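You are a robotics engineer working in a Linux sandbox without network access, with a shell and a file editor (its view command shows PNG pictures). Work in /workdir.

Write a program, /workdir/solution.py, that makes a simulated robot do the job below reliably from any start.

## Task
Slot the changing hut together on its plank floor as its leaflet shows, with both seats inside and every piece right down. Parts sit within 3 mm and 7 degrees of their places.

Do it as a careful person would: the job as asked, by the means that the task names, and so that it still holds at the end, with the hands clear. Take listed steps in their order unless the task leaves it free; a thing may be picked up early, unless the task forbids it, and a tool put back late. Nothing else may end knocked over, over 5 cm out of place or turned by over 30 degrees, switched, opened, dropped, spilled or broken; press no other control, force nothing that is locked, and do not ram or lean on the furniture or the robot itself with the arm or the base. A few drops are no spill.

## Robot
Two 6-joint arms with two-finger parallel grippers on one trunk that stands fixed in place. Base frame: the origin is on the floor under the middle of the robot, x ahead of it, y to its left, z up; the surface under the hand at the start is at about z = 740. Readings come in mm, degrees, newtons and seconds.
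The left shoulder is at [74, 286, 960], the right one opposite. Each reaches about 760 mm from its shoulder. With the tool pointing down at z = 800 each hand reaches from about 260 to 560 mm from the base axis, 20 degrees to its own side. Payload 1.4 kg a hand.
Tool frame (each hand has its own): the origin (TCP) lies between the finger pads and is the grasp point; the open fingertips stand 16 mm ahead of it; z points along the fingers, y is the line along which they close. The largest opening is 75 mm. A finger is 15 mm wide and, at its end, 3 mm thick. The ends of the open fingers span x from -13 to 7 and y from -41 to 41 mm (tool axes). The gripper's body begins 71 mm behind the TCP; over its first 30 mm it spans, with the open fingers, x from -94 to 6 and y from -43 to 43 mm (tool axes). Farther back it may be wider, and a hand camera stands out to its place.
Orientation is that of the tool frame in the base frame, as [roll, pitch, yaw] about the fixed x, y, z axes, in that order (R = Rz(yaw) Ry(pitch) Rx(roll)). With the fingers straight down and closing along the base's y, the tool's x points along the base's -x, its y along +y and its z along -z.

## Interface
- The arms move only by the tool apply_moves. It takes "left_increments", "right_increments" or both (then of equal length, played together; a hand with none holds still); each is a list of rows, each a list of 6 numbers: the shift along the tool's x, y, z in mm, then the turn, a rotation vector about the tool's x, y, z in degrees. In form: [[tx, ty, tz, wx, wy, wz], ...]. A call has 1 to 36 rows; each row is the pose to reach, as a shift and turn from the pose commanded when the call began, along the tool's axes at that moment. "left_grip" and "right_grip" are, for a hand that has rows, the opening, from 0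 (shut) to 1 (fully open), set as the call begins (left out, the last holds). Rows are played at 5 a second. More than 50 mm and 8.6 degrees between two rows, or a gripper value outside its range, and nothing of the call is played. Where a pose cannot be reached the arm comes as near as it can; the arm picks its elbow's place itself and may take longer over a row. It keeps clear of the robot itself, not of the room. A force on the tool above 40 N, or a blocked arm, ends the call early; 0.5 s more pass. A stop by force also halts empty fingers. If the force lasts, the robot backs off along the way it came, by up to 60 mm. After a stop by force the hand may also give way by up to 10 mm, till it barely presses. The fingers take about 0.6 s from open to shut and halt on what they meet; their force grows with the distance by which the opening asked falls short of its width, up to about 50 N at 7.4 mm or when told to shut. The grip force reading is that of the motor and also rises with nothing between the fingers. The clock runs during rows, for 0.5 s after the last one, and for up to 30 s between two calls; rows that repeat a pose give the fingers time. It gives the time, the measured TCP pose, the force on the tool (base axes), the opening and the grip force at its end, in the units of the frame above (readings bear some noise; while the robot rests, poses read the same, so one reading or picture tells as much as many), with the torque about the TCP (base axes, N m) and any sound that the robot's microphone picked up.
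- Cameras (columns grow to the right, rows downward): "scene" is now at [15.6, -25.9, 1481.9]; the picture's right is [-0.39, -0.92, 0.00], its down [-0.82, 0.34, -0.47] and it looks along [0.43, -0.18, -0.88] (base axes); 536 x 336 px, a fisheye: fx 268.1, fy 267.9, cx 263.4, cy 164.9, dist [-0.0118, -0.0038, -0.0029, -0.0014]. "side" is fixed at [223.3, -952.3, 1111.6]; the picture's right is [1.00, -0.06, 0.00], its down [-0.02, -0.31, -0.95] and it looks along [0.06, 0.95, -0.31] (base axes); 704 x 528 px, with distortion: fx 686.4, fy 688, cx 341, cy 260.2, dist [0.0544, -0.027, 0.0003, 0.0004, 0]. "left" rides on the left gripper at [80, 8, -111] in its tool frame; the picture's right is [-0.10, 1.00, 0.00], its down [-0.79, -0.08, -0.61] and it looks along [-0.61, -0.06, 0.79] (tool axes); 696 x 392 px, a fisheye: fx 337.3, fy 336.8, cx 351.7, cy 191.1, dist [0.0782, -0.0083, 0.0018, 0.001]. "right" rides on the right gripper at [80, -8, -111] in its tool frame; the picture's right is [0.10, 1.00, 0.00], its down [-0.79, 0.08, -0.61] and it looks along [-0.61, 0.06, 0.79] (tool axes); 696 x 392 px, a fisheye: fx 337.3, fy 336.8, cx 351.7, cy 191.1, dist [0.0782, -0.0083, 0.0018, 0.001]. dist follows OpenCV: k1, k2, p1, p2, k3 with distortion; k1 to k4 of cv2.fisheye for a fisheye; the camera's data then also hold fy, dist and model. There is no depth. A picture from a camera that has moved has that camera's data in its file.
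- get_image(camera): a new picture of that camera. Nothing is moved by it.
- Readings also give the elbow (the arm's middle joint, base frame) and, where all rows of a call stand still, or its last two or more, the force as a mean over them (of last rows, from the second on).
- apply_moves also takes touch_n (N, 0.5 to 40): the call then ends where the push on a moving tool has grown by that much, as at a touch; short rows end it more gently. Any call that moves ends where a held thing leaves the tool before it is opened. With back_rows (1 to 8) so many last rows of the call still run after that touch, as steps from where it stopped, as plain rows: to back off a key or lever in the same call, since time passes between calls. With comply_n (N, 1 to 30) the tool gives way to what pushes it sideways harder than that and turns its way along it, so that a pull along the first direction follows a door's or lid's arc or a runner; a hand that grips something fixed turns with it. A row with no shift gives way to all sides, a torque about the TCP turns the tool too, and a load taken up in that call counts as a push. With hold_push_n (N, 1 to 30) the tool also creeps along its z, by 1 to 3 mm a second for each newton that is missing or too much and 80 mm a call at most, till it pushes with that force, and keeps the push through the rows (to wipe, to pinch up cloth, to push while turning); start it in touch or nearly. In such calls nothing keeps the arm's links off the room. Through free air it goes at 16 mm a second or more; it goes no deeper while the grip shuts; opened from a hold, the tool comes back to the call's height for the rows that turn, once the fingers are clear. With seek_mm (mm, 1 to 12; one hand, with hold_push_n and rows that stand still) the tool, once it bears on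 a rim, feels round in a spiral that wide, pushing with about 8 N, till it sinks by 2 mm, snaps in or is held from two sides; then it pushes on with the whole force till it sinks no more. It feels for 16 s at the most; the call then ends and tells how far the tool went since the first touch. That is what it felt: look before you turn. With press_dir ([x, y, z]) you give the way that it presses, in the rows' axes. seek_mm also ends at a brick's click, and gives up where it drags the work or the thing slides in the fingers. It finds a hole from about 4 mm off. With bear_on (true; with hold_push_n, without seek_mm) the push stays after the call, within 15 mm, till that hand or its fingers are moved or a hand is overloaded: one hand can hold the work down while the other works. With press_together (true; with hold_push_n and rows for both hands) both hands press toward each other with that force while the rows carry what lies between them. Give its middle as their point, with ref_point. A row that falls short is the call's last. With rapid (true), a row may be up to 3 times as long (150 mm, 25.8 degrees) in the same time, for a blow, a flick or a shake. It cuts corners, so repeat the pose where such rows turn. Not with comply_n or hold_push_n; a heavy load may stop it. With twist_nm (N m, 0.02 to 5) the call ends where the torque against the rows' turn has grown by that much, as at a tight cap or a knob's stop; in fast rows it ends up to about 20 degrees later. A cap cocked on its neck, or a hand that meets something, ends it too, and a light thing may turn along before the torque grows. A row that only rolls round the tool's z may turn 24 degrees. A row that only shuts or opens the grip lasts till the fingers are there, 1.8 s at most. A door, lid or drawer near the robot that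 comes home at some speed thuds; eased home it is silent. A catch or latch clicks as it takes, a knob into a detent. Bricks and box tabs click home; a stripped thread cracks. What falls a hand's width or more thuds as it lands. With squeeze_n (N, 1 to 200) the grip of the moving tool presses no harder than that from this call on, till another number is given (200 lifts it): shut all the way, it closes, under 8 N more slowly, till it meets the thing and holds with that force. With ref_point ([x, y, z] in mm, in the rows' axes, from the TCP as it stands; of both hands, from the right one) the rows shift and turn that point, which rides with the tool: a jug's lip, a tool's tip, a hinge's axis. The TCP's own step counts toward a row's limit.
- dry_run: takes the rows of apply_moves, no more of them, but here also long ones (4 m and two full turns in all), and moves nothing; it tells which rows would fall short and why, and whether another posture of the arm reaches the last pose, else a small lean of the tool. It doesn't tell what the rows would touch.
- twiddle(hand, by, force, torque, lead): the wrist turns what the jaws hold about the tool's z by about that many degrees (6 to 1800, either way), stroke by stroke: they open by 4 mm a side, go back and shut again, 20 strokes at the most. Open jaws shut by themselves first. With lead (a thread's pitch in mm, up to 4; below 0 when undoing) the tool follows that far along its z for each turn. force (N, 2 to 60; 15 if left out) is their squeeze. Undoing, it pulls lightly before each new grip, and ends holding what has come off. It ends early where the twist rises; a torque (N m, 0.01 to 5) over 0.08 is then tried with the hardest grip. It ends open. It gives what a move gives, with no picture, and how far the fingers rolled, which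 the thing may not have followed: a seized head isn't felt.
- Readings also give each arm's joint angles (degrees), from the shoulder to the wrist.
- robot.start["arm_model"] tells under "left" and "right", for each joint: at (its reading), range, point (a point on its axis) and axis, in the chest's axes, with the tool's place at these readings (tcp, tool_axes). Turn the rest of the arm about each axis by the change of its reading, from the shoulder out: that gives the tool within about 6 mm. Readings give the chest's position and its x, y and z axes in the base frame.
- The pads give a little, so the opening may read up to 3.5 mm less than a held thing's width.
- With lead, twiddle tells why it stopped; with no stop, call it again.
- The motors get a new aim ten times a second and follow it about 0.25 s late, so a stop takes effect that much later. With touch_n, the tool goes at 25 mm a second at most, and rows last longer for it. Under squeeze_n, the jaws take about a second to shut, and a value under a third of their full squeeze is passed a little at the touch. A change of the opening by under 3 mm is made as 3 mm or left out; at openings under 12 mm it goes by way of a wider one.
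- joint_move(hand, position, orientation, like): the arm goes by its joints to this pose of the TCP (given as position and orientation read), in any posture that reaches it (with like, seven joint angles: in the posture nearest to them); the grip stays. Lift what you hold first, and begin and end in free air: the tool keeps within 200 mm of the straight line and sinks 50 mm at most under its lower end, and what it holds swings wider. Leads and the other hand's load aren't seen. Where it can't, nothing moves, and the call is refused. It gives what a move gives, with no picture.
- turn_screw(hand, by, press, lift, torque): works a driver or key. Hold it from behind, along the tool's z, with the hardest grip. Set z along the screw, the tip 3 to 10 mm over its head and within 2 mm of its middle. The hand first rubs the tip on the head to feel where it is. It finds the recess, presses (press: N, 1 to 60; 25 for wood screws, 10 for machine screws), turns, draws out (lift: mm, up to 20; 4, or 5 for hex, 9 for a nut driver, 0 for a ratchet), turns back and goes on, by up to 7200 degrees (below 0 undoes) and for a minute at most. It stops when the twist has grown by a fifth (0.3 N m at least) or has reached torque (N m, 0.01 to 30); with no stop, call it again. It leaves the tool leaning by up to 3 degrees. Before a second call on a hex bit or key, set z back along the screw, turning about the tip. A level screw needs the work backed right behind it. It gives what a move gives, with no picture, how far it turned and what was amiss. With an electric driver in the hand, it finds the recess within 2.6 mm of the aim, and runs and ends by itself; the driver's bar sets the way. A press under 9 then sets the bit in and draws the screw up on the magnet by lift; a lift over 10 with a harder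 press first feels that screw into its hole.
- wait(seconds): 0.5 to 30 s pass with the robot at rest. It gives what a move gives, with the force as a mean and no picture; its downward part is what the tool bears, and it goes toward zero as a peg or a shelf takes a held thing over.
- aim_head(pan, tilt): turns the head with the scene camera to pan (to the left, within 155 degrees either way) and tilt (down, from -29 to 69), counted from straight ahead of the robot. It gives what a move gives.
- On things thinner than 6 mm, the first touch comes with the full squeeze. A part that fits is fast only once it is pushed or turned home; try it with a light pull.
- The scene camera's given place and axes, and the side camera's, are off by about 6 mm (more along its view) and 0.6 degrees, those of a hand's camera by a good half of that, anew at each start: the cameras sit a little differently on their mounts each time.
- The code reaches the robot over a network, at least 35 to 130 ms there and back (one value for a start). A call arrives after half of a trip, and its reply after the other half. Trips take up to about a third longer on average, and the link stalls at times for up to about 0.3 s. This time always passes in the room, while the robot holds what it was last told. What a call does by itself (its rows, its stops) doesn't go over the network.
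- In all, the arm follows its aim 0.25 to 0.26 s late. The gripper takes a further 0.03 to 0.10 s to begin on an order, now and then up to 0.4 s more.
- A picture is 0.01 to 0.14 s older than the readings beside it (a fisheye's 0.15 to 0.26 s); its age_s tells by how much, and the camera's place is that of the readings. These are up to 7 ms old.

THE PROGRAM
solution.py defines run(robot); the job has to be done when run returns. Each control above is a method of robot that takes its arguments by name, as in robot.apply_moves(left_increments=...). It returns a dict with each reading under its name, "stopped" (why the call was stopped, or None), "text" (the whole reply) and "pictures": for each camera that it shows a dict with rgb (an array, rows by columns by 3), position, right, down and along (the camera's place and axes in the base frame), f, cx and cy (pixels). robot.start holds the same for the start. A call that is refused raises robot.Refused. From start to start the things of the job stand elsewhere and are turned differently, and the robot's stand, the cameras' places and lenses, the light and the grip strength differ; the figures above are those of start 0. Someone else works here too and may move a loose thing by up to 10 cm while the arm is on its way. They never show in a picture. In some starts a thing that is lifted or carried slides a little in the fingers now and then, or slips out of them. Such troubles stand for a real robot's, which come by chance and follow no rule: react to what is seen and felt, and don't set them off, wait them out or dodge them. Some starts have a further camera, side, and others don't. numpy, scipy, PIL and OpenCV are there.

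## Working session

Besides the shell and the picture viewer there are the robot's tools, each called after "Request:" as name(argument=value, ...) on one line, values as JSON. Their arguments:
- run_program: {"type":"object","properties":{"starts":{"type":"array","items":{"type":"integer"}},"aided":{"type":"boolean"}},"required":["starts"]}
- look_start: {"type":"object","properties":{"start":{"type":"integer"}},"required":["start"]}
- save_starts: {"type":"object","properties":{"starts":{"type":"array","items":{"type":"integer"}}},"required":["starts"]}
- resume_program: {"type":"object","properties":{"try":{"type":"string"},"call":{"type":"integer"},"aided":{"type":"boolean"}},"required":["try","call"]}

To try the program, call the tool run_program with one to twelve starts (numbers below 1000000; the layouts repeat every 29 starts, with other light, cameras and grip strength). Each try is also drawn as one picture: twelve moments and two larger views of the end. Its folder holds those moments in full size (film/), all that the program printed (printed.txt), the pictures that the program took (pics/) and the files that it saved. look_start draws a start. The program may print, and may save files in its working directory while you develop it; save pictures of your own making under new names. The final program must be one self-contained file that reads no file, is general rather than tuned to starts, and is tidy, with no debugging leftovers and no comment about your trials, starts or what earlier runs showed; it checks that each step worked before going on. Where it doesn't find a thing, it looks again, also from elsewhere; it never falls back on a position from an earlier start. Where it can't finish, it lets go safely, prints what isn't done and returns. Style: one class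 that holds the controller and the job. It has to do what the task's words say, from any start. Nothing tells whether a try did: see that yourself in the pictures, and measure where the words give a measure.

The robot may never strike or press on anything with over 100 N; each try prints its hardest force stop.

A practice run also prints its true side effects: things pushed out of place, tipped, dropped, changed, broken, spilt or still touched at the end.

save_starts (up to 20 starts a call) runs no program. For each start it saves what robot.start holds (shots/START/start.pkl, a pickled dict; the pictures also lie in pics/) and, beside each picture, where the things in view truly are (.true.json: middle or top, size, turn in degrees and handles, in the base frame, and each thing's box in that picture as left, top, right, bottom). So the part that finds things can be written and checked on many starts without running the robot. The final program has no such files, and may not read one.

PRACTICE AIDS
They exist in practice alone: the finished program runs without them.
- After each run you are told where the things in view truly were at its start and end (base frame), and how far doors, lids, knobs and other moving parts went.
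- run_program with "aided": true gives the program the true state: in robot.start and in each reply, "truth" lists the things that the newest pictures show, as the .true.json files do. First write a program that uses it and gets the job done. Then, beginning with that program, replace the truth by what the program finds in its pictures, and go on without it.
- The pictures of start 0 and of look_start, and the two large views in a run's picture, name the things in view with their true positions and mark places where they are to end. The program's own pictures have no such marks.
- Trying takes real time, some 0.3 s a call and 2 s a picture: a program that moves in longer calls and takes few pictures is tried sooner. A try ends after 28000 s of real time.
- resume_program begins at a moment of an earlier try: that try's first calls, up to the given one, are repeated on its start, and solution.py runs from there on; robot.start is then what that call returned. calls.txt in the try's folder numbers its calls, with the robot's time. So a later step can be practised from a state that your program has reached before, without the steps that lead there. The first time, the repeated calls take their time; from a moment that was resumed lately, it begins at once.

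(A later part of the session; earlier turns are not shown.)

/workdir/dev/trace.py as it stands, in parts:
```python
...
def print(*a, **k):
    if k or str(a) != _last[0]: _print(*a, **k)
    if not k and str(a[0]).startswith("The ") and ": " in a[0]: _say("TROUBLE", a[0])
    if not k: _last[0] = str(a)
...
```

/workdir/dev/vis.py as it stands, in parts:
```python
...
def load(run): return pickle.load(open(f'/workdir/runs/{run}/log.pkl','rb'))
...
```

```bash
cd /workdir; cat dev/trace.py; cat dev/mock.py; cat dev/mockall.sh; cat dev/sum.py; cat dev/tr.sh; cat dev/sub.py; ls runs | tail -30
```

```text
# ---- development tracing
import time as _time, pickle as _pickle, copy as _copy, traceback as _tb
np.set_printoptions(precision=1, suppress=True, linewidth=200, floatmode="fixed")
_T = Record(f=None, log=[], t=0, t0=_time.time(), truth=None, pics=[], depth=0)
def _say(*a):
    print(f"[{_T.t:5.0f}|{_time.time()-_T.t0:4.0f}]", *a, file=_T.f, flush=True)
class _Robot:
    def __init__(s, r): s.r = r; s.start = r.start; s.Refused = r.Refused; s.n = 0
    def __getattr__(s, name):
        def call(**k):
            r = getattr(s.r, name)(**k); s.n += 1
            _T.t = r.get("time", _T.t)
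            if r.get("truth"): _T.truth = r["truth"]
            if name == "get_image":
                p = r["pictures"][k["camera"]]
                _T.pics.append(({a: b for a, b in p.items() if a != "rgb"}, cv2.imencode(".png", p["rgb"])[1] if not hasattr(s.r, "mock") else cv2.imencode(".jpg", p["rgb"])[1]))
            else:
                _T.last = r
                _T.log.append(dict(kind="call", n=s.n, name=name, args=k, r={a: b for a, b in r.items() if a not in ("pictures", "truth", "text")}))
                if r.get("stopped") or "out of reach" in r["text"] or "sound" in r["text"]:
                    _say("  !!", s.n, r.get("stopped"), [x for x in r["text"].split("\n") if "reach" in x or "sound" in x])
            return r
        return call
_AK = ("angles", "aim", "gap", "errors", "doubt", "rest_error", "seen", "mount", "hold", "tool")
def _state(b):
    return dict(base=b.base, parts=[(p.pose, p.loose, p.seen, [g.copy() for g in p.goals]) for p in b.parts],
                arms=[dict({k: getattr(a, k) for k in _AK}, part=[i for i, p in enumerate(b.parts) if p is a.part]) for a in b.arms])
def _wrap(name, after=None, before=None):
    f = getattr(HutBuilder, name)
    def g(self, *a, **k):
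        x = before(self, *a, **k) if before else None
        r = f(self, *a, **k)
        if after: after(self, r, x, *a, **k)
        return r
    setattr(HutBuilder, name, g)
def _ang(T):
    yaw, p, r = Rotation.from_matrix(T[:3, :3] @ np.diag([-1, 1, -1])).as_euler("ZYX", degrees=True)
    return f"{T[:3,3]} y{yaw:.0f} p{-p:.0f} r{r:.0f}"
def _b_look(b, arms, part=None, spread=None, improve=True):
    _T.log.append(dict(kind="look", n=b.robot.n, pic=len(_T.pics), state=_state(b), arms=[a.name for a in arms], spread=spread, improve=improve,
                       part=[i for i, p in enumerate(b.parts) if p is part]))
    _T.scores = []
    return [a.tool for a in arms], part and part.pose, [a.hold for a in arms], len(_T.log) - 1
def _a_look(b, views, x, arms, part=None, spread=None, improve=True):
    s = f"  look#{x[3]} c{b.robot.n} " + " ".join(f"{a.name[0]}{'' if v.found else '?'} {sc} {six(inv(t) @ a.tool)}" for a, v, t, sc in zip(arms, views, x[0], _T.scores))
    if part:
        s += f" | {part.score:.2f}/{part.count}"
        held = [(a, h) for a, h in zip(arms, x[2]) if a.part is part]
        s += f" inhand {six(held[0][0].hold @ inv(held[0][1]))}" if held else f" moved {six(inv(x[1]) @ part.pose)}"
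        if getattr(_T, "move", None): s += f" togoal {six(inv(_T.move.goal) @ part.pose)}"
    _say(s)
_wrap("look", _a_look, _b_look)
_wrap("find_hand", lambda b, r, x, *a: _T.scores.append(f"{b.board.score:.2f}/{b.board.count},{b.floor.score:.2f}/{b.floor.count}" + (f",R{b.parts[-2].score:.2f}/{b.parts[-2].count}" if b.parts[-2].weight >= 1 else "")))
def _a_plan(b, m, x, part):
    _T.move = m
    _say(f"PLAN c{b.robot.n} {part.name} {m.arm.name} final={any(m.goal is g for g in part.goals)} cost {m.grip.cost:.1f} w{m.grip.width} from {_ang(part.pose @ m.grip.pose)} to {_ang(m.goal @ m.grip.pose)} ({_time.time()-x:.1f}s)")
_wrap("plan", _a_plan, lambda *a: _time.time())
_wrap("way_to_watch", lambda b, r, x, m: _say("  vantage", r and _ang(b.posture(b.other(m.arm), r[-1]).tool), f"({_time.time()-x:.1f}s)"), lambda *a: _time.time())
_wrap("route", lambda b, r, x, arm, q, *o: o or _say(f"  route {arm.name} ->", _ang(b.posture(arm, q).tool), r and f"top {max(b.posture(arm, a).tool[2,3] for a in r):.0f}", f"({_time.time()-x:.1f}s)"), lambda *a: _time.time())
def _a_move(tag):
    def f(b, r, x, arm, *a):
        s = f"    {tag} c{b.robot.n} e{arm.angles[2]:.0f} off {difference(b.posture(arm, arm.aim).tool, arm.tool)[:3]} F {np.array(_T.last[arm.name + '_wrist_force'])}"
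        if arm.part: s += f" togoal {six(inv(_T.move.goal) @ arm.part.pose)}"
        _say(s)
    return f
_wrap("shake", _a_move("shake"))
_wrap("glide", _a_move("glide"))
_wrap("fingers", lambda b, r, x, arm, gap, **k: gap == 0 and _say(f"  shut c{b.robot.n} gap {arm.gap}"))
_wrap("find_board", lambda b, r, x: _say("floor", six(inv(b.base))))
_wrap("find_camera", lambda b, r, x, arm: _say("mount", arm.name, r, arm.mount[:3, 3]))
_wrap("spot", lambda b, r, x, part, arm, view: _say("  spot", part.name, part.seen and six(part.pose)))
_wrap("put", None, lambda b, m: setattr(_T, "move", m))
_wrap("find", None, lambda b, part: _say("FIND", part.name))
_wrap("opening", lambda b, r, x, *a: _say("    opening", r))
def _dev_build(b):
    install = b.install
    def go(part):
        t = _T.t
        if b.sits(part) or hasattr(part, 'hopeless'): return
        try: install(part); _say("DONE", part.name, round(_T.t - t), "floor", six(b.floor.pose))
        except Trouble as e:
            _say("FAILED", part.name); print("FAILED", part.name)
            part.hopeless = True
            if any(a.part for a in b.arms): raise
    b.install = go
    b.build()
_print, _last = print, [None]
def print(*a, **k):
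    if k or str(a) != _last[0]: _print(*a, **k)
    if not k and str(a[0]).startswith("The ") and ": " in a[0]: _say("TROUBLE", a[0])
    if not k: _last[0] = str(a)
def run(robot):
    _T.f = open("trace.txt", "w")
    b = HutBuilder(_Robot(robot))
    try:
        (globals().get("dev_run") or _dev_build)(b)
    finally:
        import resource; _say("END rss", resource.getrusage(resource.RUSAGE_SELF).ru_maxrss // 1024)
        _pickle.dump(dict(log=_T.log, pics=_T.pics, start={k: v for k, v in robot.start.items()}, end=_state(b)), open("log.pkl", "wb"))
# mock.py N [Fx Fy]: runs the program against a simple stand-in for the simulator
import sys,os,json,glob,pickle
os.environ['OMP_NUM_THREADS']='1';os.environ['OPENBLAS_NUM_THREADS']='1'
n=int(sys.argv[1])
W={};exec(open('/workdir/dev/final.py').read(),W)
exec(open('/workdir/dev/final.py').read()+open('/workdir/dev/trace.py').read())
cv2.setNumThreads(1)
def layout(n):
    T={}
    for f in glob.glob(f'/workdir/shots/{n}/pics/*.true.json'):
        for t in list(json.load(open(f)).values())[0] if 'things' not in json.load(open(f)) else json.load(open(f))['things']: T[(t['name'],tuple(t['centre']))]=t
    d=list(T.values()); F=None
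    for t in d:
        if t['name']=='plank floor': F=np.array(t['centre'][:2])
    for t in d:
        if F is None and t['name']=='hut work board': F=np.array(t['centre'][:2])+(20,0)
        if F is None and t['name']=='doorway wall': F=np.array(t['centre'][:2])+(-68,245)
    loose=[]
    for t in d:
        if t['name'] in('cabin seat','cabin roof'):
            c=np.array(t['centre'])-(*F,762); h=14 if 'seat' in t['name'] else 30.5
            loose.append((t['name'][6:],flat(*c,t['yaw'])@frame(turn=(t['tilt'],0,0))@frame((0,0,-h))))
    return F,loose
class Mock:
    mock=True
    class Refused(Exception): pass
    def __init__(s,n):
        s.start=pickle.load(open(f'/workdir/shots/{n}/start.pkl','rb')); s.rng=np.random.default_rng(n)
        F,loose=layout(n)
        if len(sys.argv)>3: F=np.array([float(x) for x in sys.argv[2:4]])
        s.w=w=W['HutBuilder'](s); s.k=k=W['HutBuilder'](s); s.t=0
        w.base=w.beam.pose=flat(-F[0],-F[1],-762); k.base=np.eye(4)
        for a in k.arms: a.low=a.low-(3,3,14,2,3,3); a.high=a.high+(3,3,3,2,3,3); a.cmd=k.posture(a,a.angles).read
        for a in w.arms:
            a.errors[:6]=s.rng.normal(0,1.2,6); a.errors[6:12]=(0,.1,.1,.3,.3,0); a.mount=a.mount@frame(s.rng.normal(0,2.5,3),s.rng.normal(0,.2,3)); w.update(a)
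        for p in w.parts:
            if p.pose is None:
                i=[i for i,l in enumerate(loose) if l[0]==p.name]
                p.pose=loose.pop(i[0])[1] if i else flat(-38,-245,-16,90) if p.name=='roof' else flat(-150,-120,-16,30)
                if p.name=='seat': p.pose=raised(p.pose,w.ground(*p.pose[:2,3])-apply(p.pose,p.skin)[:,2].min())
        s.homes=[(p.name.split()[-1],q) for p in w.steps for q in p.goals[:1]+([p.pose] if not p.loose else [])]
        s.head=(0,69); s.worst={}
    def reply(s,stopped=None,text=''):
        r=dict(stopped=stopped,text=text,time=s.t,pictures={})
        for a,b in zip(s.k.arms,s.w.arms):
            T=s.k.posture(a,b.angles).read; q=np.zeros(7); q[JOINTS]=b.angles
            r.update({a.name+'_position':T[:3,3].round(1),a.name+'_orientation':Rotation.from_matrix(T[:3,:3]).as_euler('xyz',degrees=True).round(1),a.name+'_joint angles':q.round(1),a.name+'_finger_gap':b.gap,a.name+'_wrist_force':[0,0,0]})
        return r
    def aim_head(s,pan,tilt): s.head=(pan,tilt); return s.reply()
    def wait(s,seconds): return s.reply()
    def joint_move(s,**k): raise s.Refused("no")
    def apply_moves(s,**kw):
        w=s.w; text=''
        for a,b in zip(s.k.arms,w.arms):
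            rows=kw.get(a.name+'_increments')
            if rows is None: continue
            assert 1<=len(rows)<=36
            g=kw.get(a.name+'_grip')
            if g is not None:
                assert 0<=g<=1
                b.gap=75*g
                if b.part and g>0:
                    p=b.part; b.part=None
                    near=[q for nm,q in s.homes if nm==p.name.split()[-1] and norm((q[:3,3]-p.pose[:3,3])*(1,1,.4))<4]
                    if near: p.pose=min((near[0]@flat(0,0,0,t) for t in(0,180)),key=lambda q:norm(difference(q,p.pose)))
                    else:
                        yaw=np.degrees(np.arctan2(p.pose[1,0],p.pose[0,0])); lie=max(p.lies or [SAME],key=lambda l:l[2,:3]@p.pose[2,:3])
                        print('  mock: free release',p.name,six(p.pose)); p.pose=flat(*p.pose[:2,3],w.ground(*p.pose[:2,3]),yaw)@lie
                if g==0:
                    for p in w.steps:
                        P=apply(inv(b.tool)@p.pose,p.skin); m=(P[:,2]<16)&(P[:,2]>-30)&(P[:,0]<6)&(P[:,0]>P[:,2]-22)&(np.abs(P[:,1])<b.was/2+1)
                        if m.sum()>2:
                            h=inv(b.tool)@p.pose; j=np.abs(h[1,:3]).argmax(); y=h[:3,j]*np.sign(h[1,j])
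                            h=frame(turn=np.degrees(np.cross(y,(0,1,0))))@h; P=apply(h,p.skin); y0=(P[:,1].max()+P[:,1].min())/2 if p.name!='roof' else h[1,3]
                            b.hold=frame((0,-y0,0))@h; b.part=p; b.gap=(np.ptp(P[:,1]) if p.name!='roof' else 14)-.7
                b.was=b.gap
            c0=a.cmd; prev=np.eye(4)
            o=w.other(b); solids=[x for i,x in enumerate(w.obstacles(b.part)) if i not in(4,5)]+[x.shape.planes@inv(x.pose) for x in w.hand(o.tool,o.gap)]
            for i,r in enumerate(rows):
                D=frame(r[:3],r[3:]); d=difference(prev,D); prev=D
                if norm(d[:3])>50 or norm(d[3:])>8.6: raise s.Refused(str(d))
                a.cmd=c0@D; a.angles,miss=s.k.solve(a,a.cmd,a.angles)
                if norm(miss)>2: text='hand out of reach'; print('  mock: out of reach',a.angles,miss)
                if i%2==0 and len(rows)>3 and not (b.part and norm(b.part.pose[:2,3]-_T.move.goal[:2,3])<25):
                    po=w.posture(b,a.angles); pts=apply(po.tool,np.vstack([x+(0,sd*b.gap/2,0) for sd,x in w.finger_skin.items()]+[w.palm_skin]))
                    if b.part and rows and norm(d[:3])>12: pts=np.vstack([pts,apply(po.tool@b.hold,b.part.skin)])
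                    ds=w.distance(pts,solids)
                    if ds.min()<-1.4: _say('  mock: HIT',a.name,round(ds.min(),1),pts[ds.argmin()],b.part and b.part.name)
            b.angles=a.angles+s.rng.normal(0,.04,6); w.update(b)
            if b.part:
                p=b.part; near=[q for nm,q in s.homes if nm==p.name.split()[-1] and norm((q[:3,3]-p.pose[:3,3])*(1,1,.2))<3]
                dz=near[0][2,3]-p.pose[2,3] if near else w.ground(*p.pose[:2,3])-apply(p.pose,p.skin)[:,2].min() if p.lies else 0
                if dz>0: b.angles=w.solve(b,raised(b.tool,dz),b.angles)[0]; w.update(b)
            s.t+=.2*len(rows)+.6
        return s.reply(None,text)
    def get_image(s,camera):
        w=s.w; P=dict(s.start['pictures'][camera])
        if camera=='scene':
            given=frame((15,0,1471),(0,0,s.head[0]))@frame(turn=(0,s.head[1],0))@np.array([[0,0,1,0],[-1,0,0,0],[0,-1,0,0],[0,0,0,1.]])
            pose=w.base@given@frame((3,-4,5),(.4,-.4,.3))
        else:
            b=w.arms[camera=='right']; pose=b.tool@b.mount; given=inv(w.base)@pose
        P.update(position=given[:3,3],right=given[:3,0],down=given[:3,1],along=given[:3,2])
        things=[w.board,w.beam]+w.parts+[x for a in w.arms for x in w.hand(a.tool,a.gap)]
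        im=w.render(w.lens_of(camera,P),pose,[(x.shape,x.pose) for x in things])[0]
        P['rgb']=np.clip(cv2.GaussianBlur(im.astype('f4'),(0,0),.8)*.85+s.rng.normal(0,2,im.shape),0,255).astype('u1'); s.t+=.1
        return dict(pictures={camera:P},text='')
if __name__=='__main__':
    d='/tmp/mock/'+'_'.join(sys.argv[1:]); os.makedirs(d,exist_ok=True); os.chdir(d)
    m=Mock(n); run(m)
    print(sys.argv[1:],'sim',round(m.t),'real',round(_time.time()-_T.t0),'pics',len(_T.pics),[p.name for p in m.w.steps if min(norm(q.goals[0][:3,3]-p.pose[:3,3]) for q in m.w.steps if q.name==p.name)>1])
#!/bin/sh
# mockall.sh N...: mock runs, two at a time
cd /workdir
echo "$@" | tr ' ' '\n' | xargs -P2 -I{} sh -c 'timeout 900 python3 dev/mock.py {} > /tmp/mock_{}.out 2>&1'
for n in "$@"; do echo "$n: $(grep -v 'free release' /tmp/mock_$n.out | tail -4 | tr '\n' ' ' | cut -c1-330) hits $(grep -c HIT /tmp/mock/$n/trace.txt)"; done
# sum.py NNN: one line per piece for each run of a batch
import sys,glob,re
for d in sorted(glob.glob(f'/workdir/runs/{sys.argv[1]}_start*')):
    if len(sys.argv)>2 and d.split('start')[1] not in sys.argv[2:]: continue
    out=[];cur='';last=None
    for l in open(d+'/trace.txt'):
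        t=l[l.index(']')+1:].strip()
        if t.startswith('PLAN'): w=t.split(); cur+=' '+('r' if ' right ' in t else 'l')+('' if 'final=True' in t else '*'); name=w[2]
        elif t.startswith('shake') and 'togoal' in t: cur+='s'
        elif t.startswith('TROUBLE'):
            m=t.split(': ',1)[1][-22:]
            cur+='!' if m==last else f'[{m}]'; last=m
        elif t.startswith(('DONE','FAILED')):
            cur=re.sub(r'( [lr]\*?s*!)\1+',r'\1..',cur)
            out.append(('' if t[0]=='D' else 'FAIL ')+t.split()[1][:5]+cur); cur='';last=None
    print(d.split('/')[-1],'|'.join(out),'|',cur[:80])
#!/bin/sh
# tr.sh RUN FROM TO: a compact piece of a trace, between two patterns
awk "/$2/{p=1} p{print} p&&/$3/{exit}" /workdir/runs/$1/trace.txt | grep -v "opening" | sed -E 's/^\[ *([0-9]+)\|[ 0-9]*\]/\1/; s/  +/ /g; s/\[ /[/g; s/ ([lr]\??) ([0-9.\/,R]+) \[[^]]*\]/ \1 \2/g' | cut -c1-${4:-230}
def sub(f,a,b,n=1):
    s=open('/workdir/dev/src/'+f).read(); assert s.count(a)>=1 and (n==0 or s.count(a)==n),(f,s.count(a),a); open('/workdir/dev/src/'+f,'w').write(s.replace(a,b))
005_start25
006_start15
007_start15
008_start25
009_start7
010_start25
011_start15
011_start25
012_start25
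013_start0
013_start15
013_start25
013_start3
014_start29
014_start31
014_start32
014_start36
014_start41
014_start44
014_start49
014_start54
015_start0
016_start30
016_start33
016_start37
016_start38
016_start39
016_start40
016_start54
016_start58
```

```bash
cd /workdir; python3 dev/sum.py 016; dev/tr.sh 016_start30 "PLAN.*plain wall" "FAILED" 260 | head -70
```

```text
016_start30 seat rsss|seat rs|gable rss|gable ls|gable ls|FAIL plain r[the fingers missed it.] rssssssssssssssss[it does not slip in.]ssssssss[all is not to be seen.]!!!|FAIL doorw[all is not to be seen.]!!!|FAIL purpl[all is not to be seen.]!!!|FAIL pink[all is not to be seen.]!!!|FAIL fence[all is not to be seen.]!!!|FAIL fence[all is not to be seen.]!!!|FAIL roof[all is not to be seen.]!!!|FAIL flag[all is not to be seen.]!!! | 
016_start33 seat r[ger where it was seen.] r! rsssssssssss[it does not slip in.]sssssssssss! r[ger where it was seen.] rsss|seat rssss|gable rs|gable ls|gable ls|plain rsssssss|doorw rsssssssss|purpl rs|pink ls|fence ls|fence lss|roof rss|flag ls | 
016_start37 seat lsssssssssss[it does not slip in.]sssssssssss[it does not sit right.] lssss|seat r*ss l*s ls|gable ls|gable ls|gable ls|plain rsss|doorw rssssss|purpl r[the fingers missed it.] ls|pink ls|fence ls|fence ls|roof rss|flag lsssss | 
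016_start38 seat rss|FAIL seat[ take it to its place.]!!!|gable rs|gable ls|gable ls|plain rsssss|doorw rsssss|purpl rs|pink rs|fence rsss[it does not sit right.]|fence l[now the measured one).] ls|roof rsssss[it does not sit right.] rssss! rsss|flag ls | 
016_start39 seat rss|seat r*ss r*[ short (out of reach).] r*! r*sss rs|gable rs|gable rs|gable ls|plain rsssssss|doorw rsssssss|purpl rs|pink ls|fence rs|fence ls|roof rs|flag ls|roof rss | 
016_start40 seat l[ short (out of reach).] l! l[now the measured one).] lssssss|seat r*[ short (out of reach).] r*ssssss ls|gable ls|gable ls|gable ls|plain rsss|doorw rsss|FAIL purpl[ take it to its place.]!!!|pink ls|fence ls|fence ls|roof rs|flag ls | 
016_start54 seat rsssssssssss[it does not slip in.]sssssssssss!s rss|seat rsssss|gable ls|gable ls|gable ls|plain rsssss|doorw rsss|purpl ls|pink ls|fence ls|fence ls|roof rssss|flag ls | 
016_start58 seat rss|seat rs|gable rs|gable rs|gable ls|plain rsssssss|doorw rsss|purpl ls|pink ls|fence rsss|fence ls|roof rss|flag rsss | 
361 PLAN c140 plain wall right final=True cost 6.6 w3 from [115.0 -205.0 67.0] y90 p50 r0 to [70.5 41.0 80.0] y90 p50 r0 (17.6s)
380 route left -> [-240.1 522.8 273.9] y36 p23 r0 top 274 (0.1s)
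386 route right -> [114.7 -250.8 105.5] y93 p48 r-19 top 284 (0.1s)
392 look#123 c144 r 0.97/145,0.99/162 | 0.87/304 moved [-0.0 0.1 -0.1 0.1 0.1 -0.2] togoal [-245.9 -44.1 -13.1 0.1 0.1 -0.3]
396 glide c145 e27 off [1.8 -1.6 2.7] F [-0.6 0.4 0.8]
400 shake c146 e27 off [-0.6 -0.1 -3.9] F [-6.8 1.5 -1.7]
404 shake c147 e28 off [-0.9 0.2 -2.2] F [-6.0 2.1 -1.5]
407 shut c148 gap 6.1
412 glide c151 e27 off [-1.8 0.3 -4.3] F [-1.3 -0.1 -0.7]
412 TROUBLE The plain wall: the fingers missed it.
412 FIND plain wall
414 route right -> [24.6 -238.0 164.1] y0 p20 r-0 top 164 (0.1s)
419 look#133 c154 r 1.00/245,0.96/248 | 1.00/240 moved [0.0 -1.0 0.7 -5.6 -0.2 0.2] togoal [-245.6 -45.7 -12.4 -5.5 -0.1 0.0]
419 PLAN c154 plain wall right final=True cost 4.8 w3 from [108.9 -205.1 60.3] y95 p40 r-7 to [70.4 40.6 73.0] y90 p40 r-0 (18.5s)
439 route right -> [104.3 -243.6 106.0] y96 p38 r-17 top 164 (0.1s)
444 look#136 c157 r 0.96/227,0.99/178 | 0.64/170 moved [0.0 0.4 0.0 0.6 0.0 -0.1] togoal [-245.3 -45.4 -12.4 -5.0 -0.0 -0.0]
448 glide c158 e29 off [1.2 -0.6 2.3] F [0.6 -1.0 -0.3]
452 shake c159 e26 off [3.0 -0.0 3.3] F [-1.4 0.4 0.3]
456 shake c160 e25 off [-3.8 0.6 -11.0] F [-4.0 1.4 -1.3]
460 shake c161 e29 off [-3.4 0.3 -9.6] F [0.6 -0.6 -2.1]
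464 shake c162 e27 off [1.5 -1.0 -0.9] F [-2.1 0.1 -0.8]
468 shake c163 e29 off [-2.6 -0.4 -4.9] F [1.1 -0.1 -0.9]
471 shut c164 gap 4.5
474 glide c166 e29 off [-4.6 -1.5 -26.7] F [2.4 0.5 -4.7] togoal [-248.5 -44.0 -9.6 -9.7 1.1 -3.4]
478 shake c167 e29 off [-5.5 -5.4 -13.2] F [8.3 -1.6 -0.7] togoal [-252.8 -43.3 4.1 -10.1 1.3 -3.8]
482 shake c168 e30 off [-6.1 -6.8 -15.8] F [3.4 -1.2 -3.1] togoal [-254.2 -42.4 7.5 -10.1 1.3 -4.3]
483 shut c169 gap 3.5
483 route right -> [62.4 36.4 171.8] y94 p42 r-10 top 172 (0.1s)
487 vantage [-93.7 162.8 184.5] y-5 p40 r0 (1.5s)
494 look#152 c174 l? 0.40/177,0.39/237 r? 0.46/178,0.33/130 | 0.85/542 inhand [2.6 0.1 1.1 0.1 -10.0 0.3] togoal [15.5 -2.4 91.5 -8.0 -13.5 -1.6]
500 glide c175 e26 off [-1.1 -0.1 -2.2] F [-5.9 -2.2 -2.3] togoal [-0.3 1.8 85.8 -9.8 -4.1 -1.7]
506 shake c176 e26 off [2.0 0.3 0.2] F [-2.2 -0.9 -1.9] togoal [0.2 -2.3 58.2 -8.9 -3.5 -1.5]
506 look#155 c178 l? 0.36/178,0.37/234 r 0.50/215,0.60/257 | 0.83/512 inhand [-5.5 0.1 2.0 0.2 -0.8 0.5] togoal [-2.9 -14.5 58.9 -8.8 -3.8 -1.4]
511 glide c180 e29 off [-1.9 -1.4 -2.3] F [1.8 0.8 -0.5] togoal [-3.6 -13.8 79.7 -10.1 -4.4 -2.1]
513 glide c181 e22 off [1.4 0.5 2.3] F [-1.6 -0.7 -1.0] togoal [0.6 -1.2 90.2 -8.6 -3.7 -1.4]
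513 look#159 c183 l? 0.30/187,0.37/235 r 0.49/225,0.70/235 | 0.82/589 inhand [1.9 -0.0 0.3 0.0 -0.0 -0.1] togoal [-0.6 -2.3 89.5 -8.7 -3.6 -1.2]
529 shake c185 e29 off [-0.4 -0.5 -2.4] F [2.3 1.4 -0.3] togoal [-0.8 0.6 71.7 -7.9 -3.1 -1.2]
533 shake c186 e26 off [-0.9 -0.2 2.2] F [-7.5 -2.5 -2.0] togoal [-0.6 1.5 60.3 -6.9 -2.6 -1.4]
533 look#163 c188 l? 0.32/171,0.39/216 r 0.53/220,0.74/238 | 0.84/523 inhand [3.4 -0.1 -3.6 -0.3 2.0 -0.3] togoal [1.4 -1.4 65.7 -7.2 -1.0 -1.2]
538 glide c189 e27 off [2.0 1.1 25.5] F [-5.2 -1.0 5.0] togoal [1.6 -4.3 68.4 -7.2 -2.5 -1.3]
544 shake c190 e26 off [2.0 8.0 41.7] F [-1.0 1.2 9.2] togoal [10.9 -5.0 60.4 -6.8 -3.9 -1.2]
544 look#166 c192 l? 0.32/192,0.35/230 r 0.50/210,0.72/165 | 0.87/602 inhand [-2.5 0.0 1.6 -0.0 5.9 0.3] togoal [1.2 -1.9 62.8 -6.0 2.0 -1.5]
549 glide c193 e25 off [2.0 0.6 21.2] F [-9.5 -4.0 3.2] togoal [1.1 -3.2 64.0 -4.6 -1.6 -1.6]
549 look#168 c195 l? 0.31/181,0.38/216 r 0.51/206,0.79/97 | 0.89/608 inhand [1.2 -0.0 -1.6 0.0 0.3 -0.2] togoal [0.8 -2.8 63.1 -4.5 -1.3 -1.7]
564 shake c197 e26 off [0.8 8.6 17.6] F [-3.7 -0.5 2.3] togoal [12.0 -1.1 44.8 -3.0 -3.7 -1.1]
569 shake c198 e24 off [1.9 9.2 27.3] F [0.8 0.6 5.1] togoal [12.9 -2.6 45.3 -3.1 -3.8 -1.2]
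569 look#172 c200 l? 0.32/180,0.37/206 r 0.56/178,0.94/68 | 0.82/565 inhand [-2.2 -0.0 2.5 -0.5 0.0 0.5] togoal [12.5 -0.0 45.0 -2.4 -3.9 -1.0]
574 glide c201 e26 off [-1.2 7.5 4.4] F [-3.6 -0.8 0.1] togoal [10.2 2.2 46.1 -2.4 -3.3 -0.9]
574 look#174 c203 l? 0.31/186,0.36/226 r 0.53/189,0.96/73 | 0.85/574 inhand [0.9 0.0 -1.6 0.4 0.0 -0.4] togoal [9.9 0.4 46.5 -2.8 -3.3 -0.9]
590 shake c205 e26 off [-0.7 5.3 17.5] F [3.2 0.8 4.9] togoal [8.1 0.7 45.1 -2.6 -3.3 -0.9]
594 shake c206 e28 off [-1.5 5.5 26.1] F [3.5 0.6 7.8] togoal [9.0 1.3 44.3 -2.5 -3.6 -1.0]
594 look#178 c208 l? 0.31/187,0.40/209 r 0.54/186,0.92/65 | 0.85/545 inhand [0.6 -0.1 -0.4 -0.5 0.4 -0.0] togoal [10.5 0.1 45.7 -2.3 -3.3 -1.0]
599 glide c209 e28 off [-0.7 3.3 6.8] F [-4.5 -0.8 -1.6] togoal [5.2 0.7 48.7 -2.5 -2.5 -0.7]
599 look#180 c211 l? 0.37/189,0.41/200 r 0.56/190,0.91/96 | 0.85/570 inhand [-0.8 0.1 0.7 0.6 -0.2 -0.0] togoal [2.4 1.0 47.0 -2.8 -2.4 -0.8]
614 shake c213 e26 off [-0.2 4.4 17.0] F [-1.3 -0.3 4.2] togoal [6.6 -0.2 44.8 -2.8 -2.7 -0.7]
618 shake c214 e24 off [0.6 6.4 25.1] F [-5.1 -1.4 4.7] togoal [9.3 -1.0 43.6 -2.6 -3.1 -1.0]
618 look#184 c216 l? 0.30/184,0.39/211 r 0.57/180,0.93/71 | 0.84/561 inhand [0.0 -0.1 -0.0 -0.5 0.2 0.2] togoal [10.6 0.1 44.9 -2.4 -3.2 -0.9]
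624 glide c217 e27 off [-0.9 7.4 4.6] F [5.3 2.6 2.6] togoal [10.0 1.5 46.2 -2.5 -3.2 -0.9]
624 look#186 c219 l? 0.29/182,0.41/222 r 0.55/176,0.94/68 | 0.84/569 inhand [0.1 0.0 -0.5 0.3 -0.1 -0.2] togoal [10.1 0.3 45.6 -2.6 -3.2 -1.0]
639 shake c221 e28 off [-1.7 0.5 17.0] F [-3.8 -1.4 3.6] togoal [2.3 1.9 45.1 -2.3 -2.3 -1.0]
643 shake c222 e28 off [-1.2 2.5 24.2] F [7.6 0.7 7.3] togoal [5.4 1.2 42.6 -2.1 -3.0 -1.0]
643 look#190 c224 l? 0.37/182,0.41/243 r 0.57/181,0.88/74 | 0.85/544 inhand [1.2 -0.1 -1.1 -0.3 0.5 -0.0] togoal [7.3 0.3 44.6 -2.1 -2.7 -1.0]
648 glide c225 e29 off [-0.3 4.3 4.6] F [2.4 1.0 1.0] togoal [6.7 0.5 46.2 -2.3 -2.9 -0.7]
648 look#192 c227 l? 0.37/185,0.40/222 r 0.54/175,0.84/73 | 0.87/560 inhand [-0.2 0.0 -0.1 0.2 -0.1 0.0] togoal [7.2 0.3 44.9 -2.3 -2.7 -0.9]
664 shake c229 e26 off [0.8 -0.1 15.1] F [6.7 2.9 5.7] togoal [0.8 -0.7 43.6 -2.2 -1.4 -1.3]
668 shake c230 e27 off [0.7 0.5 23.2] F [3.3 0.7 6.6] togoal [2.0 -1.2 42.3 -2.3 -1.8 -1.2]
668 look#196 c232 l? 0.35/179,0.40/193 r 0.57/176,0.82/106 | 0.84/539 inhand [-0.0 -0.0 0.4 -0.2 0.5 0.2] togoal [0.1 -1.0 43.6 -2.2 -1.3 -1.4]
675 glide c233 e29 off [-3.7 -2.4 -11.6] F [-2.8 -0.8 -2.3] togoal [-2.6 6.2 88.3 -3.5 -2.0 -1.7]
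679 TROUBLE The plain wall: it does not slip in.
681 shut c235 gap 1.9
```

```bash
cd /workdir; cat /tmp/why.py; echo ------; cat /tmp/why2.py; echo -----; cat /tmp/why3.py; echo ----; cat /tmp/far.py; echo -----; cat dev/vis.py; echo ----; cat dev/seats.py
```

```text
import sys; A=sys.argv[1:]; sys.argv=['x']
exec(open('/workdir/dev/vis.py').read().split("if __name__")[0])
L=load(A[0]); looks=[i for i,e in enumerate(L['log']) if e['kind']=='look']
i=min(j for j in looks if j>=int(A[1])); b,e=restore(L,i); p=b.parts[int(A[2])]
for a in b.arms: a.part=None
print(p.name,six(p.pose),'base',six(inv(b.base)))
sol=b.obstacles(p)
for arm in b.arms:
    out=[]
    for g in p.grips:
        if (p.pose@g.pose)[2,2]>-.3: continue
        for lean in 0,10,20:
            tool=p.pose@g.pose@frame(turn=(np.copysign(lean,(p.pose@g.pose)[0,1]),0,0))
            st=list(b.stations(arm,tool,b.lifted(p,tool)))
            ms=[(round(norm(m[:3])),round(norm(m[3:]))) for a,m in st]; rs=[round(b.clearance(arm,a,g.width+12,sol),1) for a,m in st]
            if max(m[0] for m in ms)<1 and ms[0][1]<20:
                yaw,pi,r=Rotation.from_matrix(tool[:3,:3]@np.diag([-1,1,-1])).as_euler("ZYX",degrees=True)
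                out.append((min(rs),g.width,round(yaw),round(-pi),round(r),lean,[m[1] for m in ms],[float(r) for r in rs],st[0][0].round()))
    print(arm.name)
    for o in sorted(out,key=lambda o:-o[0])[:10]: print('  ',*o)
------
import sys,time; A=sys.argv[1:]; sys.argv=['x']
exec(open('/workdir/dev/vis.py').read().split("if __name__")[0])
L=load(A[0]); looks=[i for i,e in enumerate(L['log']) if e['kind']=='look']
i=min(j for j in looks if j>=int(A[1])); b,e=restore(L,i); p=b.parts[int(A[2])]
for a in b.arms: a.part=None
def ang(T):
    yaw,pi,r=Rotation.from_matrix(T[:3,:3]@np.diag([-1,1,-1])).as_euler("ZYX",degrees=True); return f"{T[:3,3]} y{yaw:.0f} p{-pi:.0f} r{r:.0f}"
bm=b.best_move
def best_move(part,source,goals,enough):
    t=time.time(); m=bm(part,source,goals,enough); print('bm',six(source),len(goals),enough,m and (m.arm.name,round(m.cost,1),ang(source@m.approach),ang(m.goal@m.grip.pose),six(m.goal)),round(time.time()-t)); return m
b.best_move=best_move
print(p.pose[:3,:3].round(2).tolist())
try: b.plan(p)
except Trouble as e: print(e)
-----
import sys; A=sys.argv[1:]; sys.argv=['x']
exec(open('/workdir/dev/vis.py').read().split("if __name__")[0])
L=load(A[0]); looks=[i for i,e in enumerate(L['log']) if e['kind']=='look']
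i=min(j for j in looks if j>=int(A[1])); b,e=restore(L,i); p=b.parts[int(A[2])]
for a in b.arms: a.part=None
print(p.name,six(p.pose),'base',six(inv(b.base)))
sol=b.obstacles(p)
for arm in b.arms:
    out=[]
    for g in p.grips:
        tool=p.pose@g.pose; goal=p.goals[0]
        st=list(b.stations(arm,tool,b.lifted(p,tool)))+list(b.stations(arm,goal@g.pose,b.hover(p,goal)@g.pose))
        ms=[(round(norm(m[:3])),round(norm(m[3:]),1)) for a,m in st]; rs=[round(b.clearance(arm,a,g.width+12,sol),1) for a,m in st]
        if max(m[0] for m in ms)<1 and ms[0][1]<20 and ms[3][1]<10:
            yaw,pi,r=Rotation.from_matrix(g.pose[:3,:3]@np.diag([-1,1,-1])).as_euler("ZYX",degrees=True)
            out.append((min(rs),g.pose[[0,2],3],round(yaw),round(-pi),[float(m[1]) for m in ms],[float(r) for r in rs],st[0][0].round(),st[3][0].round()))
    print(arm.name)
    for o in sorted(out,key=lambda o:-o[0])[:9]: print('  ',*o)
----
import sys; sys.argv=['x']; sys.path.insert(0,'/workdir/dev')
exec(open('/workdir/dev/vis.py').read().split("if __name__")[0])
for run,i in (('016_start30',123),('014_start32',113)):
    L=load(run); b,e=restore(L,i); w=b.parts[6]; arm=b.arms[1]; print(run,w.name,six(inv(b.base)),arm.low,arm.high)
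    sol=b.obstacles(w); out=[]
    for x,z,yaw,p in product(range(-60,61,20),(66,73),(0,180),range(20,81,10)):
        g=hand_pose((x,0,z),yaw,p); a,m=b.solve(arm,w.pose@g)
        if norm(m[:3])>1 or norm(m[3:])>16: continue
        r=b.clearance(arm,a,15,sol)
        gs=[]
        for goal in w.goals[0],w.goals[0]@flat(0,0,0,180):
            a2,m2=b.solve(arm,goal@g); a3,m3=b.solve(arm,raised(goal,100)@g); gs.append((round(norm(m2[3:]),1),round(norm(m3[3:]),1),round(a2[2]),round(b.clearance(arm,a2,15,sol))))
        out.append((round(norm(m[3:]),1),x,z,yaw,p,round(r),m[3:],a[4].round(),[tuple(map(float,t)) for t in gs]))
    for o in [o for o in sorted(out,key=lambda o:o[0]) if o[5]>0 and abs(o[1])<=20 and o[2]==66][:14]: print(*o)
-----
# vis.py RUN look#[l|r][:x0,y0,x1,y1] ... : pictures of looks, re-fitted, beside the drawing
import sys,os,pickle
os.environ['OMP_NUM_THREADS']='1'
exec(open('/workdir/dev/final.py').read())
np.set_printoptions(precision=1, suppress=True, linewidth=200, floatmode="fixed")
def load(run): return pickle.load(open(f'/workdir/runs/{run}/log.pkl','rb'))
def restore(L,i):
    e=L['log'][i]; pics=iter(L['pics'][e['pic']:])
    def get_image(camera):
        d,png=next(pics); return dict(pictures={camera:dict(d,rgb=cv2.imdecode(png,1))})
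    b=HutBuilder(Record(start=L['start'],get_image=get_image)); s=e['state']
    b.base=b.beam.pose=s['base']
    old=len(s['parts'])<len(b.parts)
    for p,(pose,loose,*m) in zip(b.parts[old:],s['parts']):
        p.pose,p.loose=pose,loose; p.seen=m[0] if m else pose is not None
        if m: p.goals=m[1]
    e=dict(e,part=[i+old for i in e['part']])
    for a,d in zip(b.arms,s['arms']):
        vars(a).update(d); a.part=b.parts[d['part'][0]+old] if d['part'] else None
    return b,e
def relook(L,i):
    b,e=restore(L,i)
    arms=[b.arms[n=='right'] for n in e['arms']]
    return b,b.look(arms,b.parts[e['part'][0]] if e['part'] else None,e['spread'],e['improve'])
if __name__=='__main__':
    L=load(sys.argv[1]); rows=[]; both='-d' in sys.argv
    for a in [x for x in sys.argv[2:] if x[0]!='-']:
        a,_,crop=a.partition(':'); cam=a[-1]; i=int(a[:-1])
        if both:
            b,views=relook(L,i); v=[v for v in views if v.camera[0]==cam][0]; ims=[v.rgb,v.drawing]
        else:
            e=L['log'][i]; ims=[cv2.imdecode(L['pics'][e['pic']+[n[0] for n in e['arms']].index(cam)][1],1)]
        for im in ims:
            if crop: x0,y0,x1,y1=map(int,crop.split(',')); im=cv2.resize(im[y0:y1,x0:x1],(696,392),interpolation=cv2.INTER_CUBIC)
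            im=im.copy(); cv2.putText(im,a,(4,14),0,.5,(255,255,0)); rows.append(im)
    if len(rows)%2: rows.append(rows[0]*0)
    cv2.imwrite('/tmp/v.png',np.vstack([np.hstack(rows[i:i+2]) for i in range(0,len(rows),2)])[...,::-1])
----
# seats.py [N...]: plans the seats of layouts, with true places
import sys,os,time
args=sys.argv[1:]; sys.argv=['x','0']
exec(open('/workdir/dev/mock.py').read().split("if __name__")[0])
exec(open('/workdir/dev/final.py').read())
def world(n):
    w=Mock(n).w
    for a in w.arms: a.errors[:]=0; a.aim=a.angles=PARKED; a.gap=30; w.update(a)
    for p in w.parts: p.seen=True
    return w
def chain(w,p):
    s=''
    for k in range(4):
        t=time.time()
        try: m=w.plan(p)
        except (Trouble,W['Trouble']) as e: return s+f' NONE({time.time()-t:.0f}s)'
        final=any(m.goal is g for g in p.goals); a=m.arm
        a.gap=w.opening(a,p,m.grip,m.postures[0]); r1=w.route(a,m.postures[2]); gap=a.gap
        a.aim=a.angles=m.postures[1]; a.part=p; a.hold=inv(m.grip.pose); a.gap=m.grip.width
        r2=w.route(a,list(w.stations(a,m.goal@m.grip.pose,w.hover(p,m.goal)@m.grip.pose))[1][0]); a.part=None; a.aim=a.angles=PARKED
        f=lambda T:' '.join(_ang(T).split(']')[1].split()[:3])
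        s+=f" | {a.name[0]} w{m.grip.width}/{gap:.0f} c{m.cost:.0f} {f(p.pose@m.approach)} -> {'' if final else (m.goal[:2,3].round().tolist(),round(np.degrees(np.arccos(m.goal[2,2]))))} {f(m.goal@m.grip.pose)}{'' if r1 else ' NOWAY1'}{'' if r2 else ' NOWAY2'} {time.time()-t:.0f}s"
        if final: p.pose=m.goal; p.loose=False; return s
        lie=max(p.lies or [SAME],key=lambda l:l[2,:3]@m.goal[2,:3]); p.pose=flat(*m.goal[:2,3],w.ground(*m.goal[:2,3]),np.degrees(np.arctan2(m.goal[1,0],m.goal[0,0])))@lie if p.lies else m.goal
    return s+' LOOP'
if __name__=='__main__':
  for n in map(int,args or range(29)):
    w=world(n)
    for p in w.steps[:2]: print(n,(inv(w.base)@p.pose)[:2,3].round(),chain(w,p),flush=True)
```

```bash
cd /workdir; python3 /tmp/far.py; ls runs/016_start30; python3 - <<'E'
import pickle,numpy as np
s=pickle.load(open('/workdir/shots/3/start.pkl','rb'))
print(np.array(s['arm_model']['right']['range']))
E
```

```text
016_start30 plain wall [509.9 -77.3 757.1  -0.1   0.1   0.2] [-145.0  -85.0   27.0  -86.0    5.0 -115.0] [170.0 115.0 172.0  86.0 175.0 115.0]
10.8 -20 66 180 30 13 [ 0.2 10.3 -3.2] 118.0 [(17.9, 37.7, 27.0, -4.0), (6.3, 12.7, 27.0, -4.0)]
10.8 -20 66 180 40 9 [-0.2  9.6 -5.0] 128.0 [(21.9, 39.4, 27.0, -4.0), (2.8, 8.7, 27.0, -4.0)]
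11.1 -20 66 180 20 13 [ 0.6 11.0 -1.4] 108.0 [(14.0, 33.1, 27.0, -5.0), (10.1, 16.9, 27.0, -1.0)]
11.2 -20 66 180 50 6 [-0.6  8.8 -6.9] 138.0 [(50.3, 40.2, 27.0, -15.0), (0.0, 4.9, 28.0, -4.0)]
11.2 0 66 180 20 13 [ 0.2 11.1 -1.4] 108.0 [(15.9, 54.1, 27.0, -3.0), (8.6, 15.4, 27.0, -4.0)]
11.2 0 66 180 30 13 [-0.2 10.7 -3.3] 118.0 [(20.1, 54.4, 27.0, -4.0), (5.1, 11.6, 27.0, -3.0)]
11.5 20 66 180 20 13 [-0.2 11.4 -1.4] 108.0 [(18.0, 24.8, 27.0, -4.0), (7.2, 14.1, 27.0, -3.0)]
11.6 0 66 180 40 2 [-0.6 10.3 -5.4] 128.0 [(24.3, 53.6, 27.0, -3.0), (2.0, 7.9, 27.0, -3.0)]
11.7 20 66 0 20 12 [ 0.5 11.4  2.5] 68.0 [(10.1, 16.9, 27.0, -1.0), (14.0, 33.1, 27.0, -5.0)]
11.8 -20 66 180 60 3 [-0.9  7.7 -8.9] 148.0 [(44.7, 41.0, 27.0, -15.0), (0.0, 1.4, 43.0, -4.0)]
11.8 20 66 180 30 8 [-0.6 11.3 -3.5] 118.0 [(22.4, 65.5, 27.0, -3.0), (4.0, 10.6, 27.0, -2.0)]
12.1 0 66 0 20 12 [ 1.0 11.8  2.6] 68.0 [(8.6, 15.4, 27.0, -4.0), (15.9, 54.1, 27.0, -3.0)]
12.1 20 66 0 30 12 [ 1.0 11.2  4.6] 58.0 [(6.3, 12.7, 27.0, -4.0), (17.9, 37.7, 27.0, -4.0)]
12.7 -20 66 0 20 12 [ 1.4 12.3  2.7] 68.0 [(7.2, 14.1, 27.0, -3.0), (18.0, 24.8, 27.0, -4.0)]
014_start32 plain wall [509.8 -28.2 755.1  -0.0   0.2   0.1] [-145.0  -85.0   27.0  -86.0    5.0 -115.0] [170.0 115.0 172.0  86.0 175.0 115.0]
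6.5 -20 66 180 20 16 [-0.2  6.5 -0.9] 109.0 [(14.6, 73.1, 27.0, -1.0), (10.8, 17.6, 27.0, -4.0)]
6.8 20 66 0 30 15 [-0.1  6.4  2.3] 60.0 [(6.1, 12.6, 27.0, -4.0), (19.4, 65.5, 27.0, -4.0)]
6.9 20 66 0 40 11 [0.2 6.0 3.5] 50.0 [(1.8, 7.7, 27.0, -3.0), (60.3, 58.6, 27.0, -15.0)]
7.0 0 66 180 20 16 [-0.5  6.9 -1.0] 109.0 [(17.2, 73.7, 27.0, -3.0), (8.9, 15.8, 27.0, -3.0)]
7.1 20 66 0 20 15 [-0.4  7.0  1.2] 70.0 [(10.8, 17.6, 27.0, -4.0), (14.6, 73.1, 27.0, -1.0)]
7.2 0 66 0 20 15 [-0.1  7.0  1.3] 70.0 [(8.9, 15.8, 27.0, -3.0), (17.2, 73.7, 27.0, -3.0)]
7.2 0 66 0 30 15 [0.2 6.8 2.5] 60.0 [(4.5, 11.1, 27.0, -3.0), (22.1, 66.3, 27.0, -4.0)]
7.3 -20 66 180 30 15 [-0.6  6.9 -2.3] 119.0 [(19.4, 65.5, 27.0, -4.0), (6.1, 12.6, 27.0, -4.0)]
7.4 -20 66 0 20 15 [0.2 7.2 1.3] 70.0 [(7.1, 14.1, 27.0, -2.0), (19.9, 74.4, 27.0, -4.0)]
7.5 20 66 0 50 8 [0.5 5.7 4.9] 40.0 [(0.0, 3.1, 40.0, -3.0), (53.9, 52.6, 27.0, -15.0)]
7.7 0 66 0 40 11 [0.5 6.6 3.9] 50.0 [(0.5, 6.5, 27.0, -2.0), (61.3, 59.6, 27.0, -13.0)]
7.7 20 66 180 20 15 [-0.8  7.5 -1.1] 109.0 [(19.9, 74.4, 27.0, -4.0), (7.1, 14.1, 27.0, -2.0)]
7.8 -20 66 0 30 14 [0.5 7.3 2.7] 60.0 [(3.0, 9.7, 27.0, -2.0), (24.8, 67.1, 27.0, -4.0)]
8.1 0 66 180 30 15 [-0.9  7.6 -2.5] 119.0 [(22.1, 66.3, 27.0, -4.0), (4.5, 11.1, 27.0, -3.0)]
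calls.txt
film
film.png
log.pkl
pics
printed.txt
solution.py
trace.txt
[[-148.  173.]
 [ -88.  118.]
 [   0.    0.]
 [   2.  175.]
 [ -88.   88.]
 [   2.  178.]
 [-118.  118.]]
```

View /workdir/runs/016_start30/film.png

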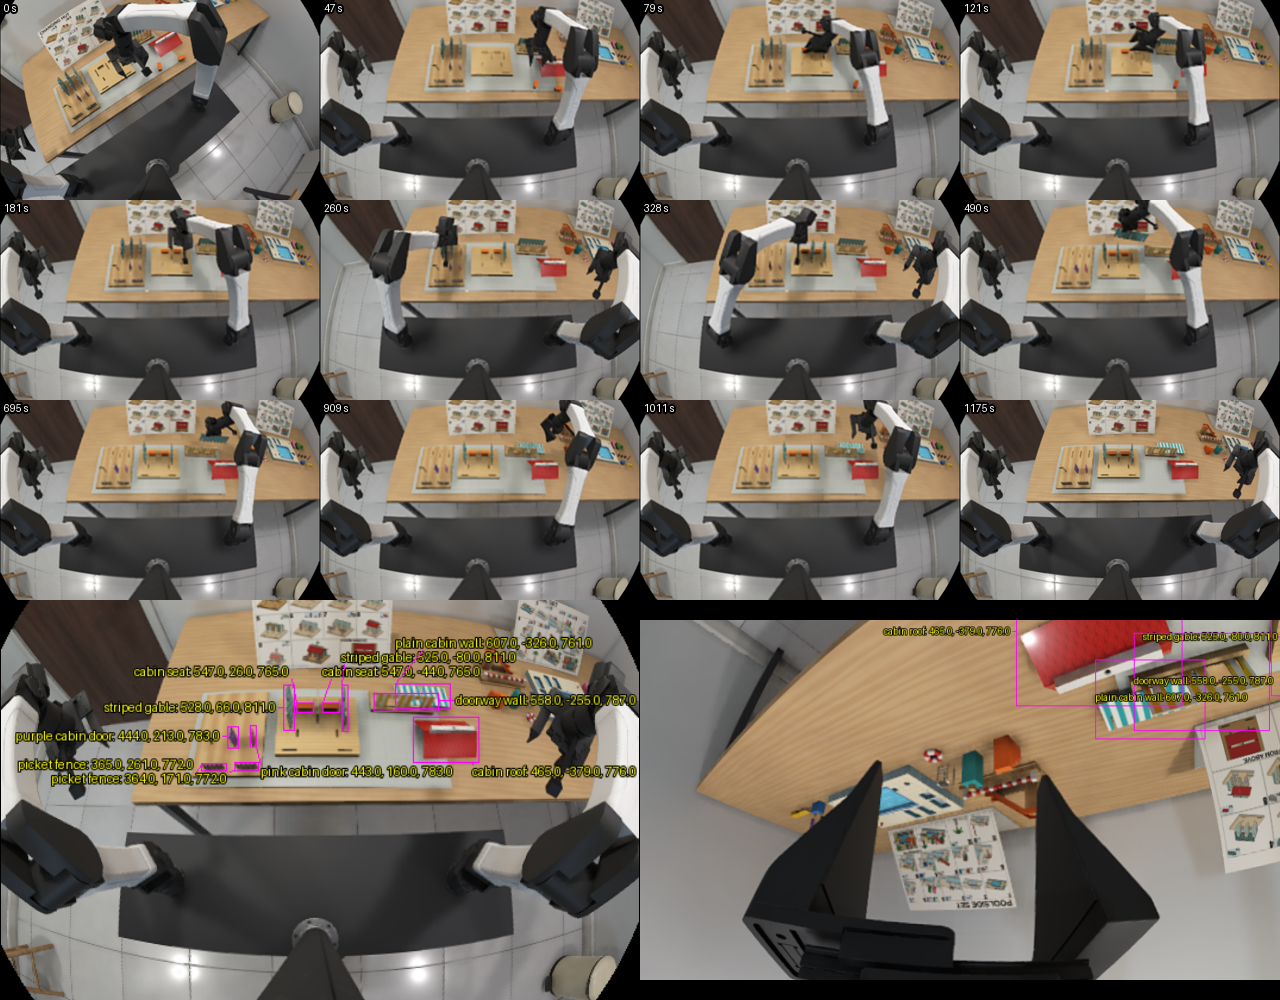

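```bash
cd /workdir; grep -h '!!' runs/016*/trace.txt | cut -c1-420 | head -20; echo; for r in runs/016_start{33,37,38,39,40,54,58} runs/015*; do echo $r $(grep -c 'look#' $r/trace.txt) $(grep -c -E ' [lr]\? ' $r/trace.txt); grep -E ' [lr]\? ' $r/trace.txt | sed -E 's/\[[^]]*\]//g' | cut -c1-120 | head -4; done
```

```text
[  769|1574]   !! 292 stopped in row 1 (left hand): the force on the tool passed its limit at 65 N (the readings are from after the stop); the commanded pose is now the measured one []
[  193| 293]   !! 71 None ["right hand out of reach, approached as far as the arm can: row 1 (row 1: the arm would meet the robot's body; short by 4.0 mm and 1.0 degrees)"]
[  199| 301]   !! 75 None ["right hand out of reach, approached as far as the arm can: row 1 (row 1: the arm would meet the robot's body; short by 5.0 mm and 1.0 degrees)"]
[   60|  87]   !! 19 None ["left hand out of reach, approached as far as the arm can: row 7 (row 7: the arm would meet the robot's body; short by 4.0 mm and 0.0 degrees)"]
[   72| 110]   !! 24 None ["left hand out of reach, approached as far as the arm can: row 9 (row 9: the arm would meet the robot's body; short by 8.0 mm and 0.0 degrees)"]
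[   80| 125]   !! 27 stopped in row 3 (left hand): the held thing left the tool; the commanded pose is now the measured one []
[  184| 323]   !! 70 None ["right hand out of reach, approached as far as the arm can: row 9 (row 9: the arm would meet the robot's body; short by 5.0 mm and 0.0 degrees)"]

runs/016_start33 108 0
runs/016_start37 137 0
runs/016_start38 85 0
runs/016_start39 86 0
runs/016_start40 75 0
runs/016_start54 98 0
runs/016_start58 71 0
runs/015_start0 0 0
```

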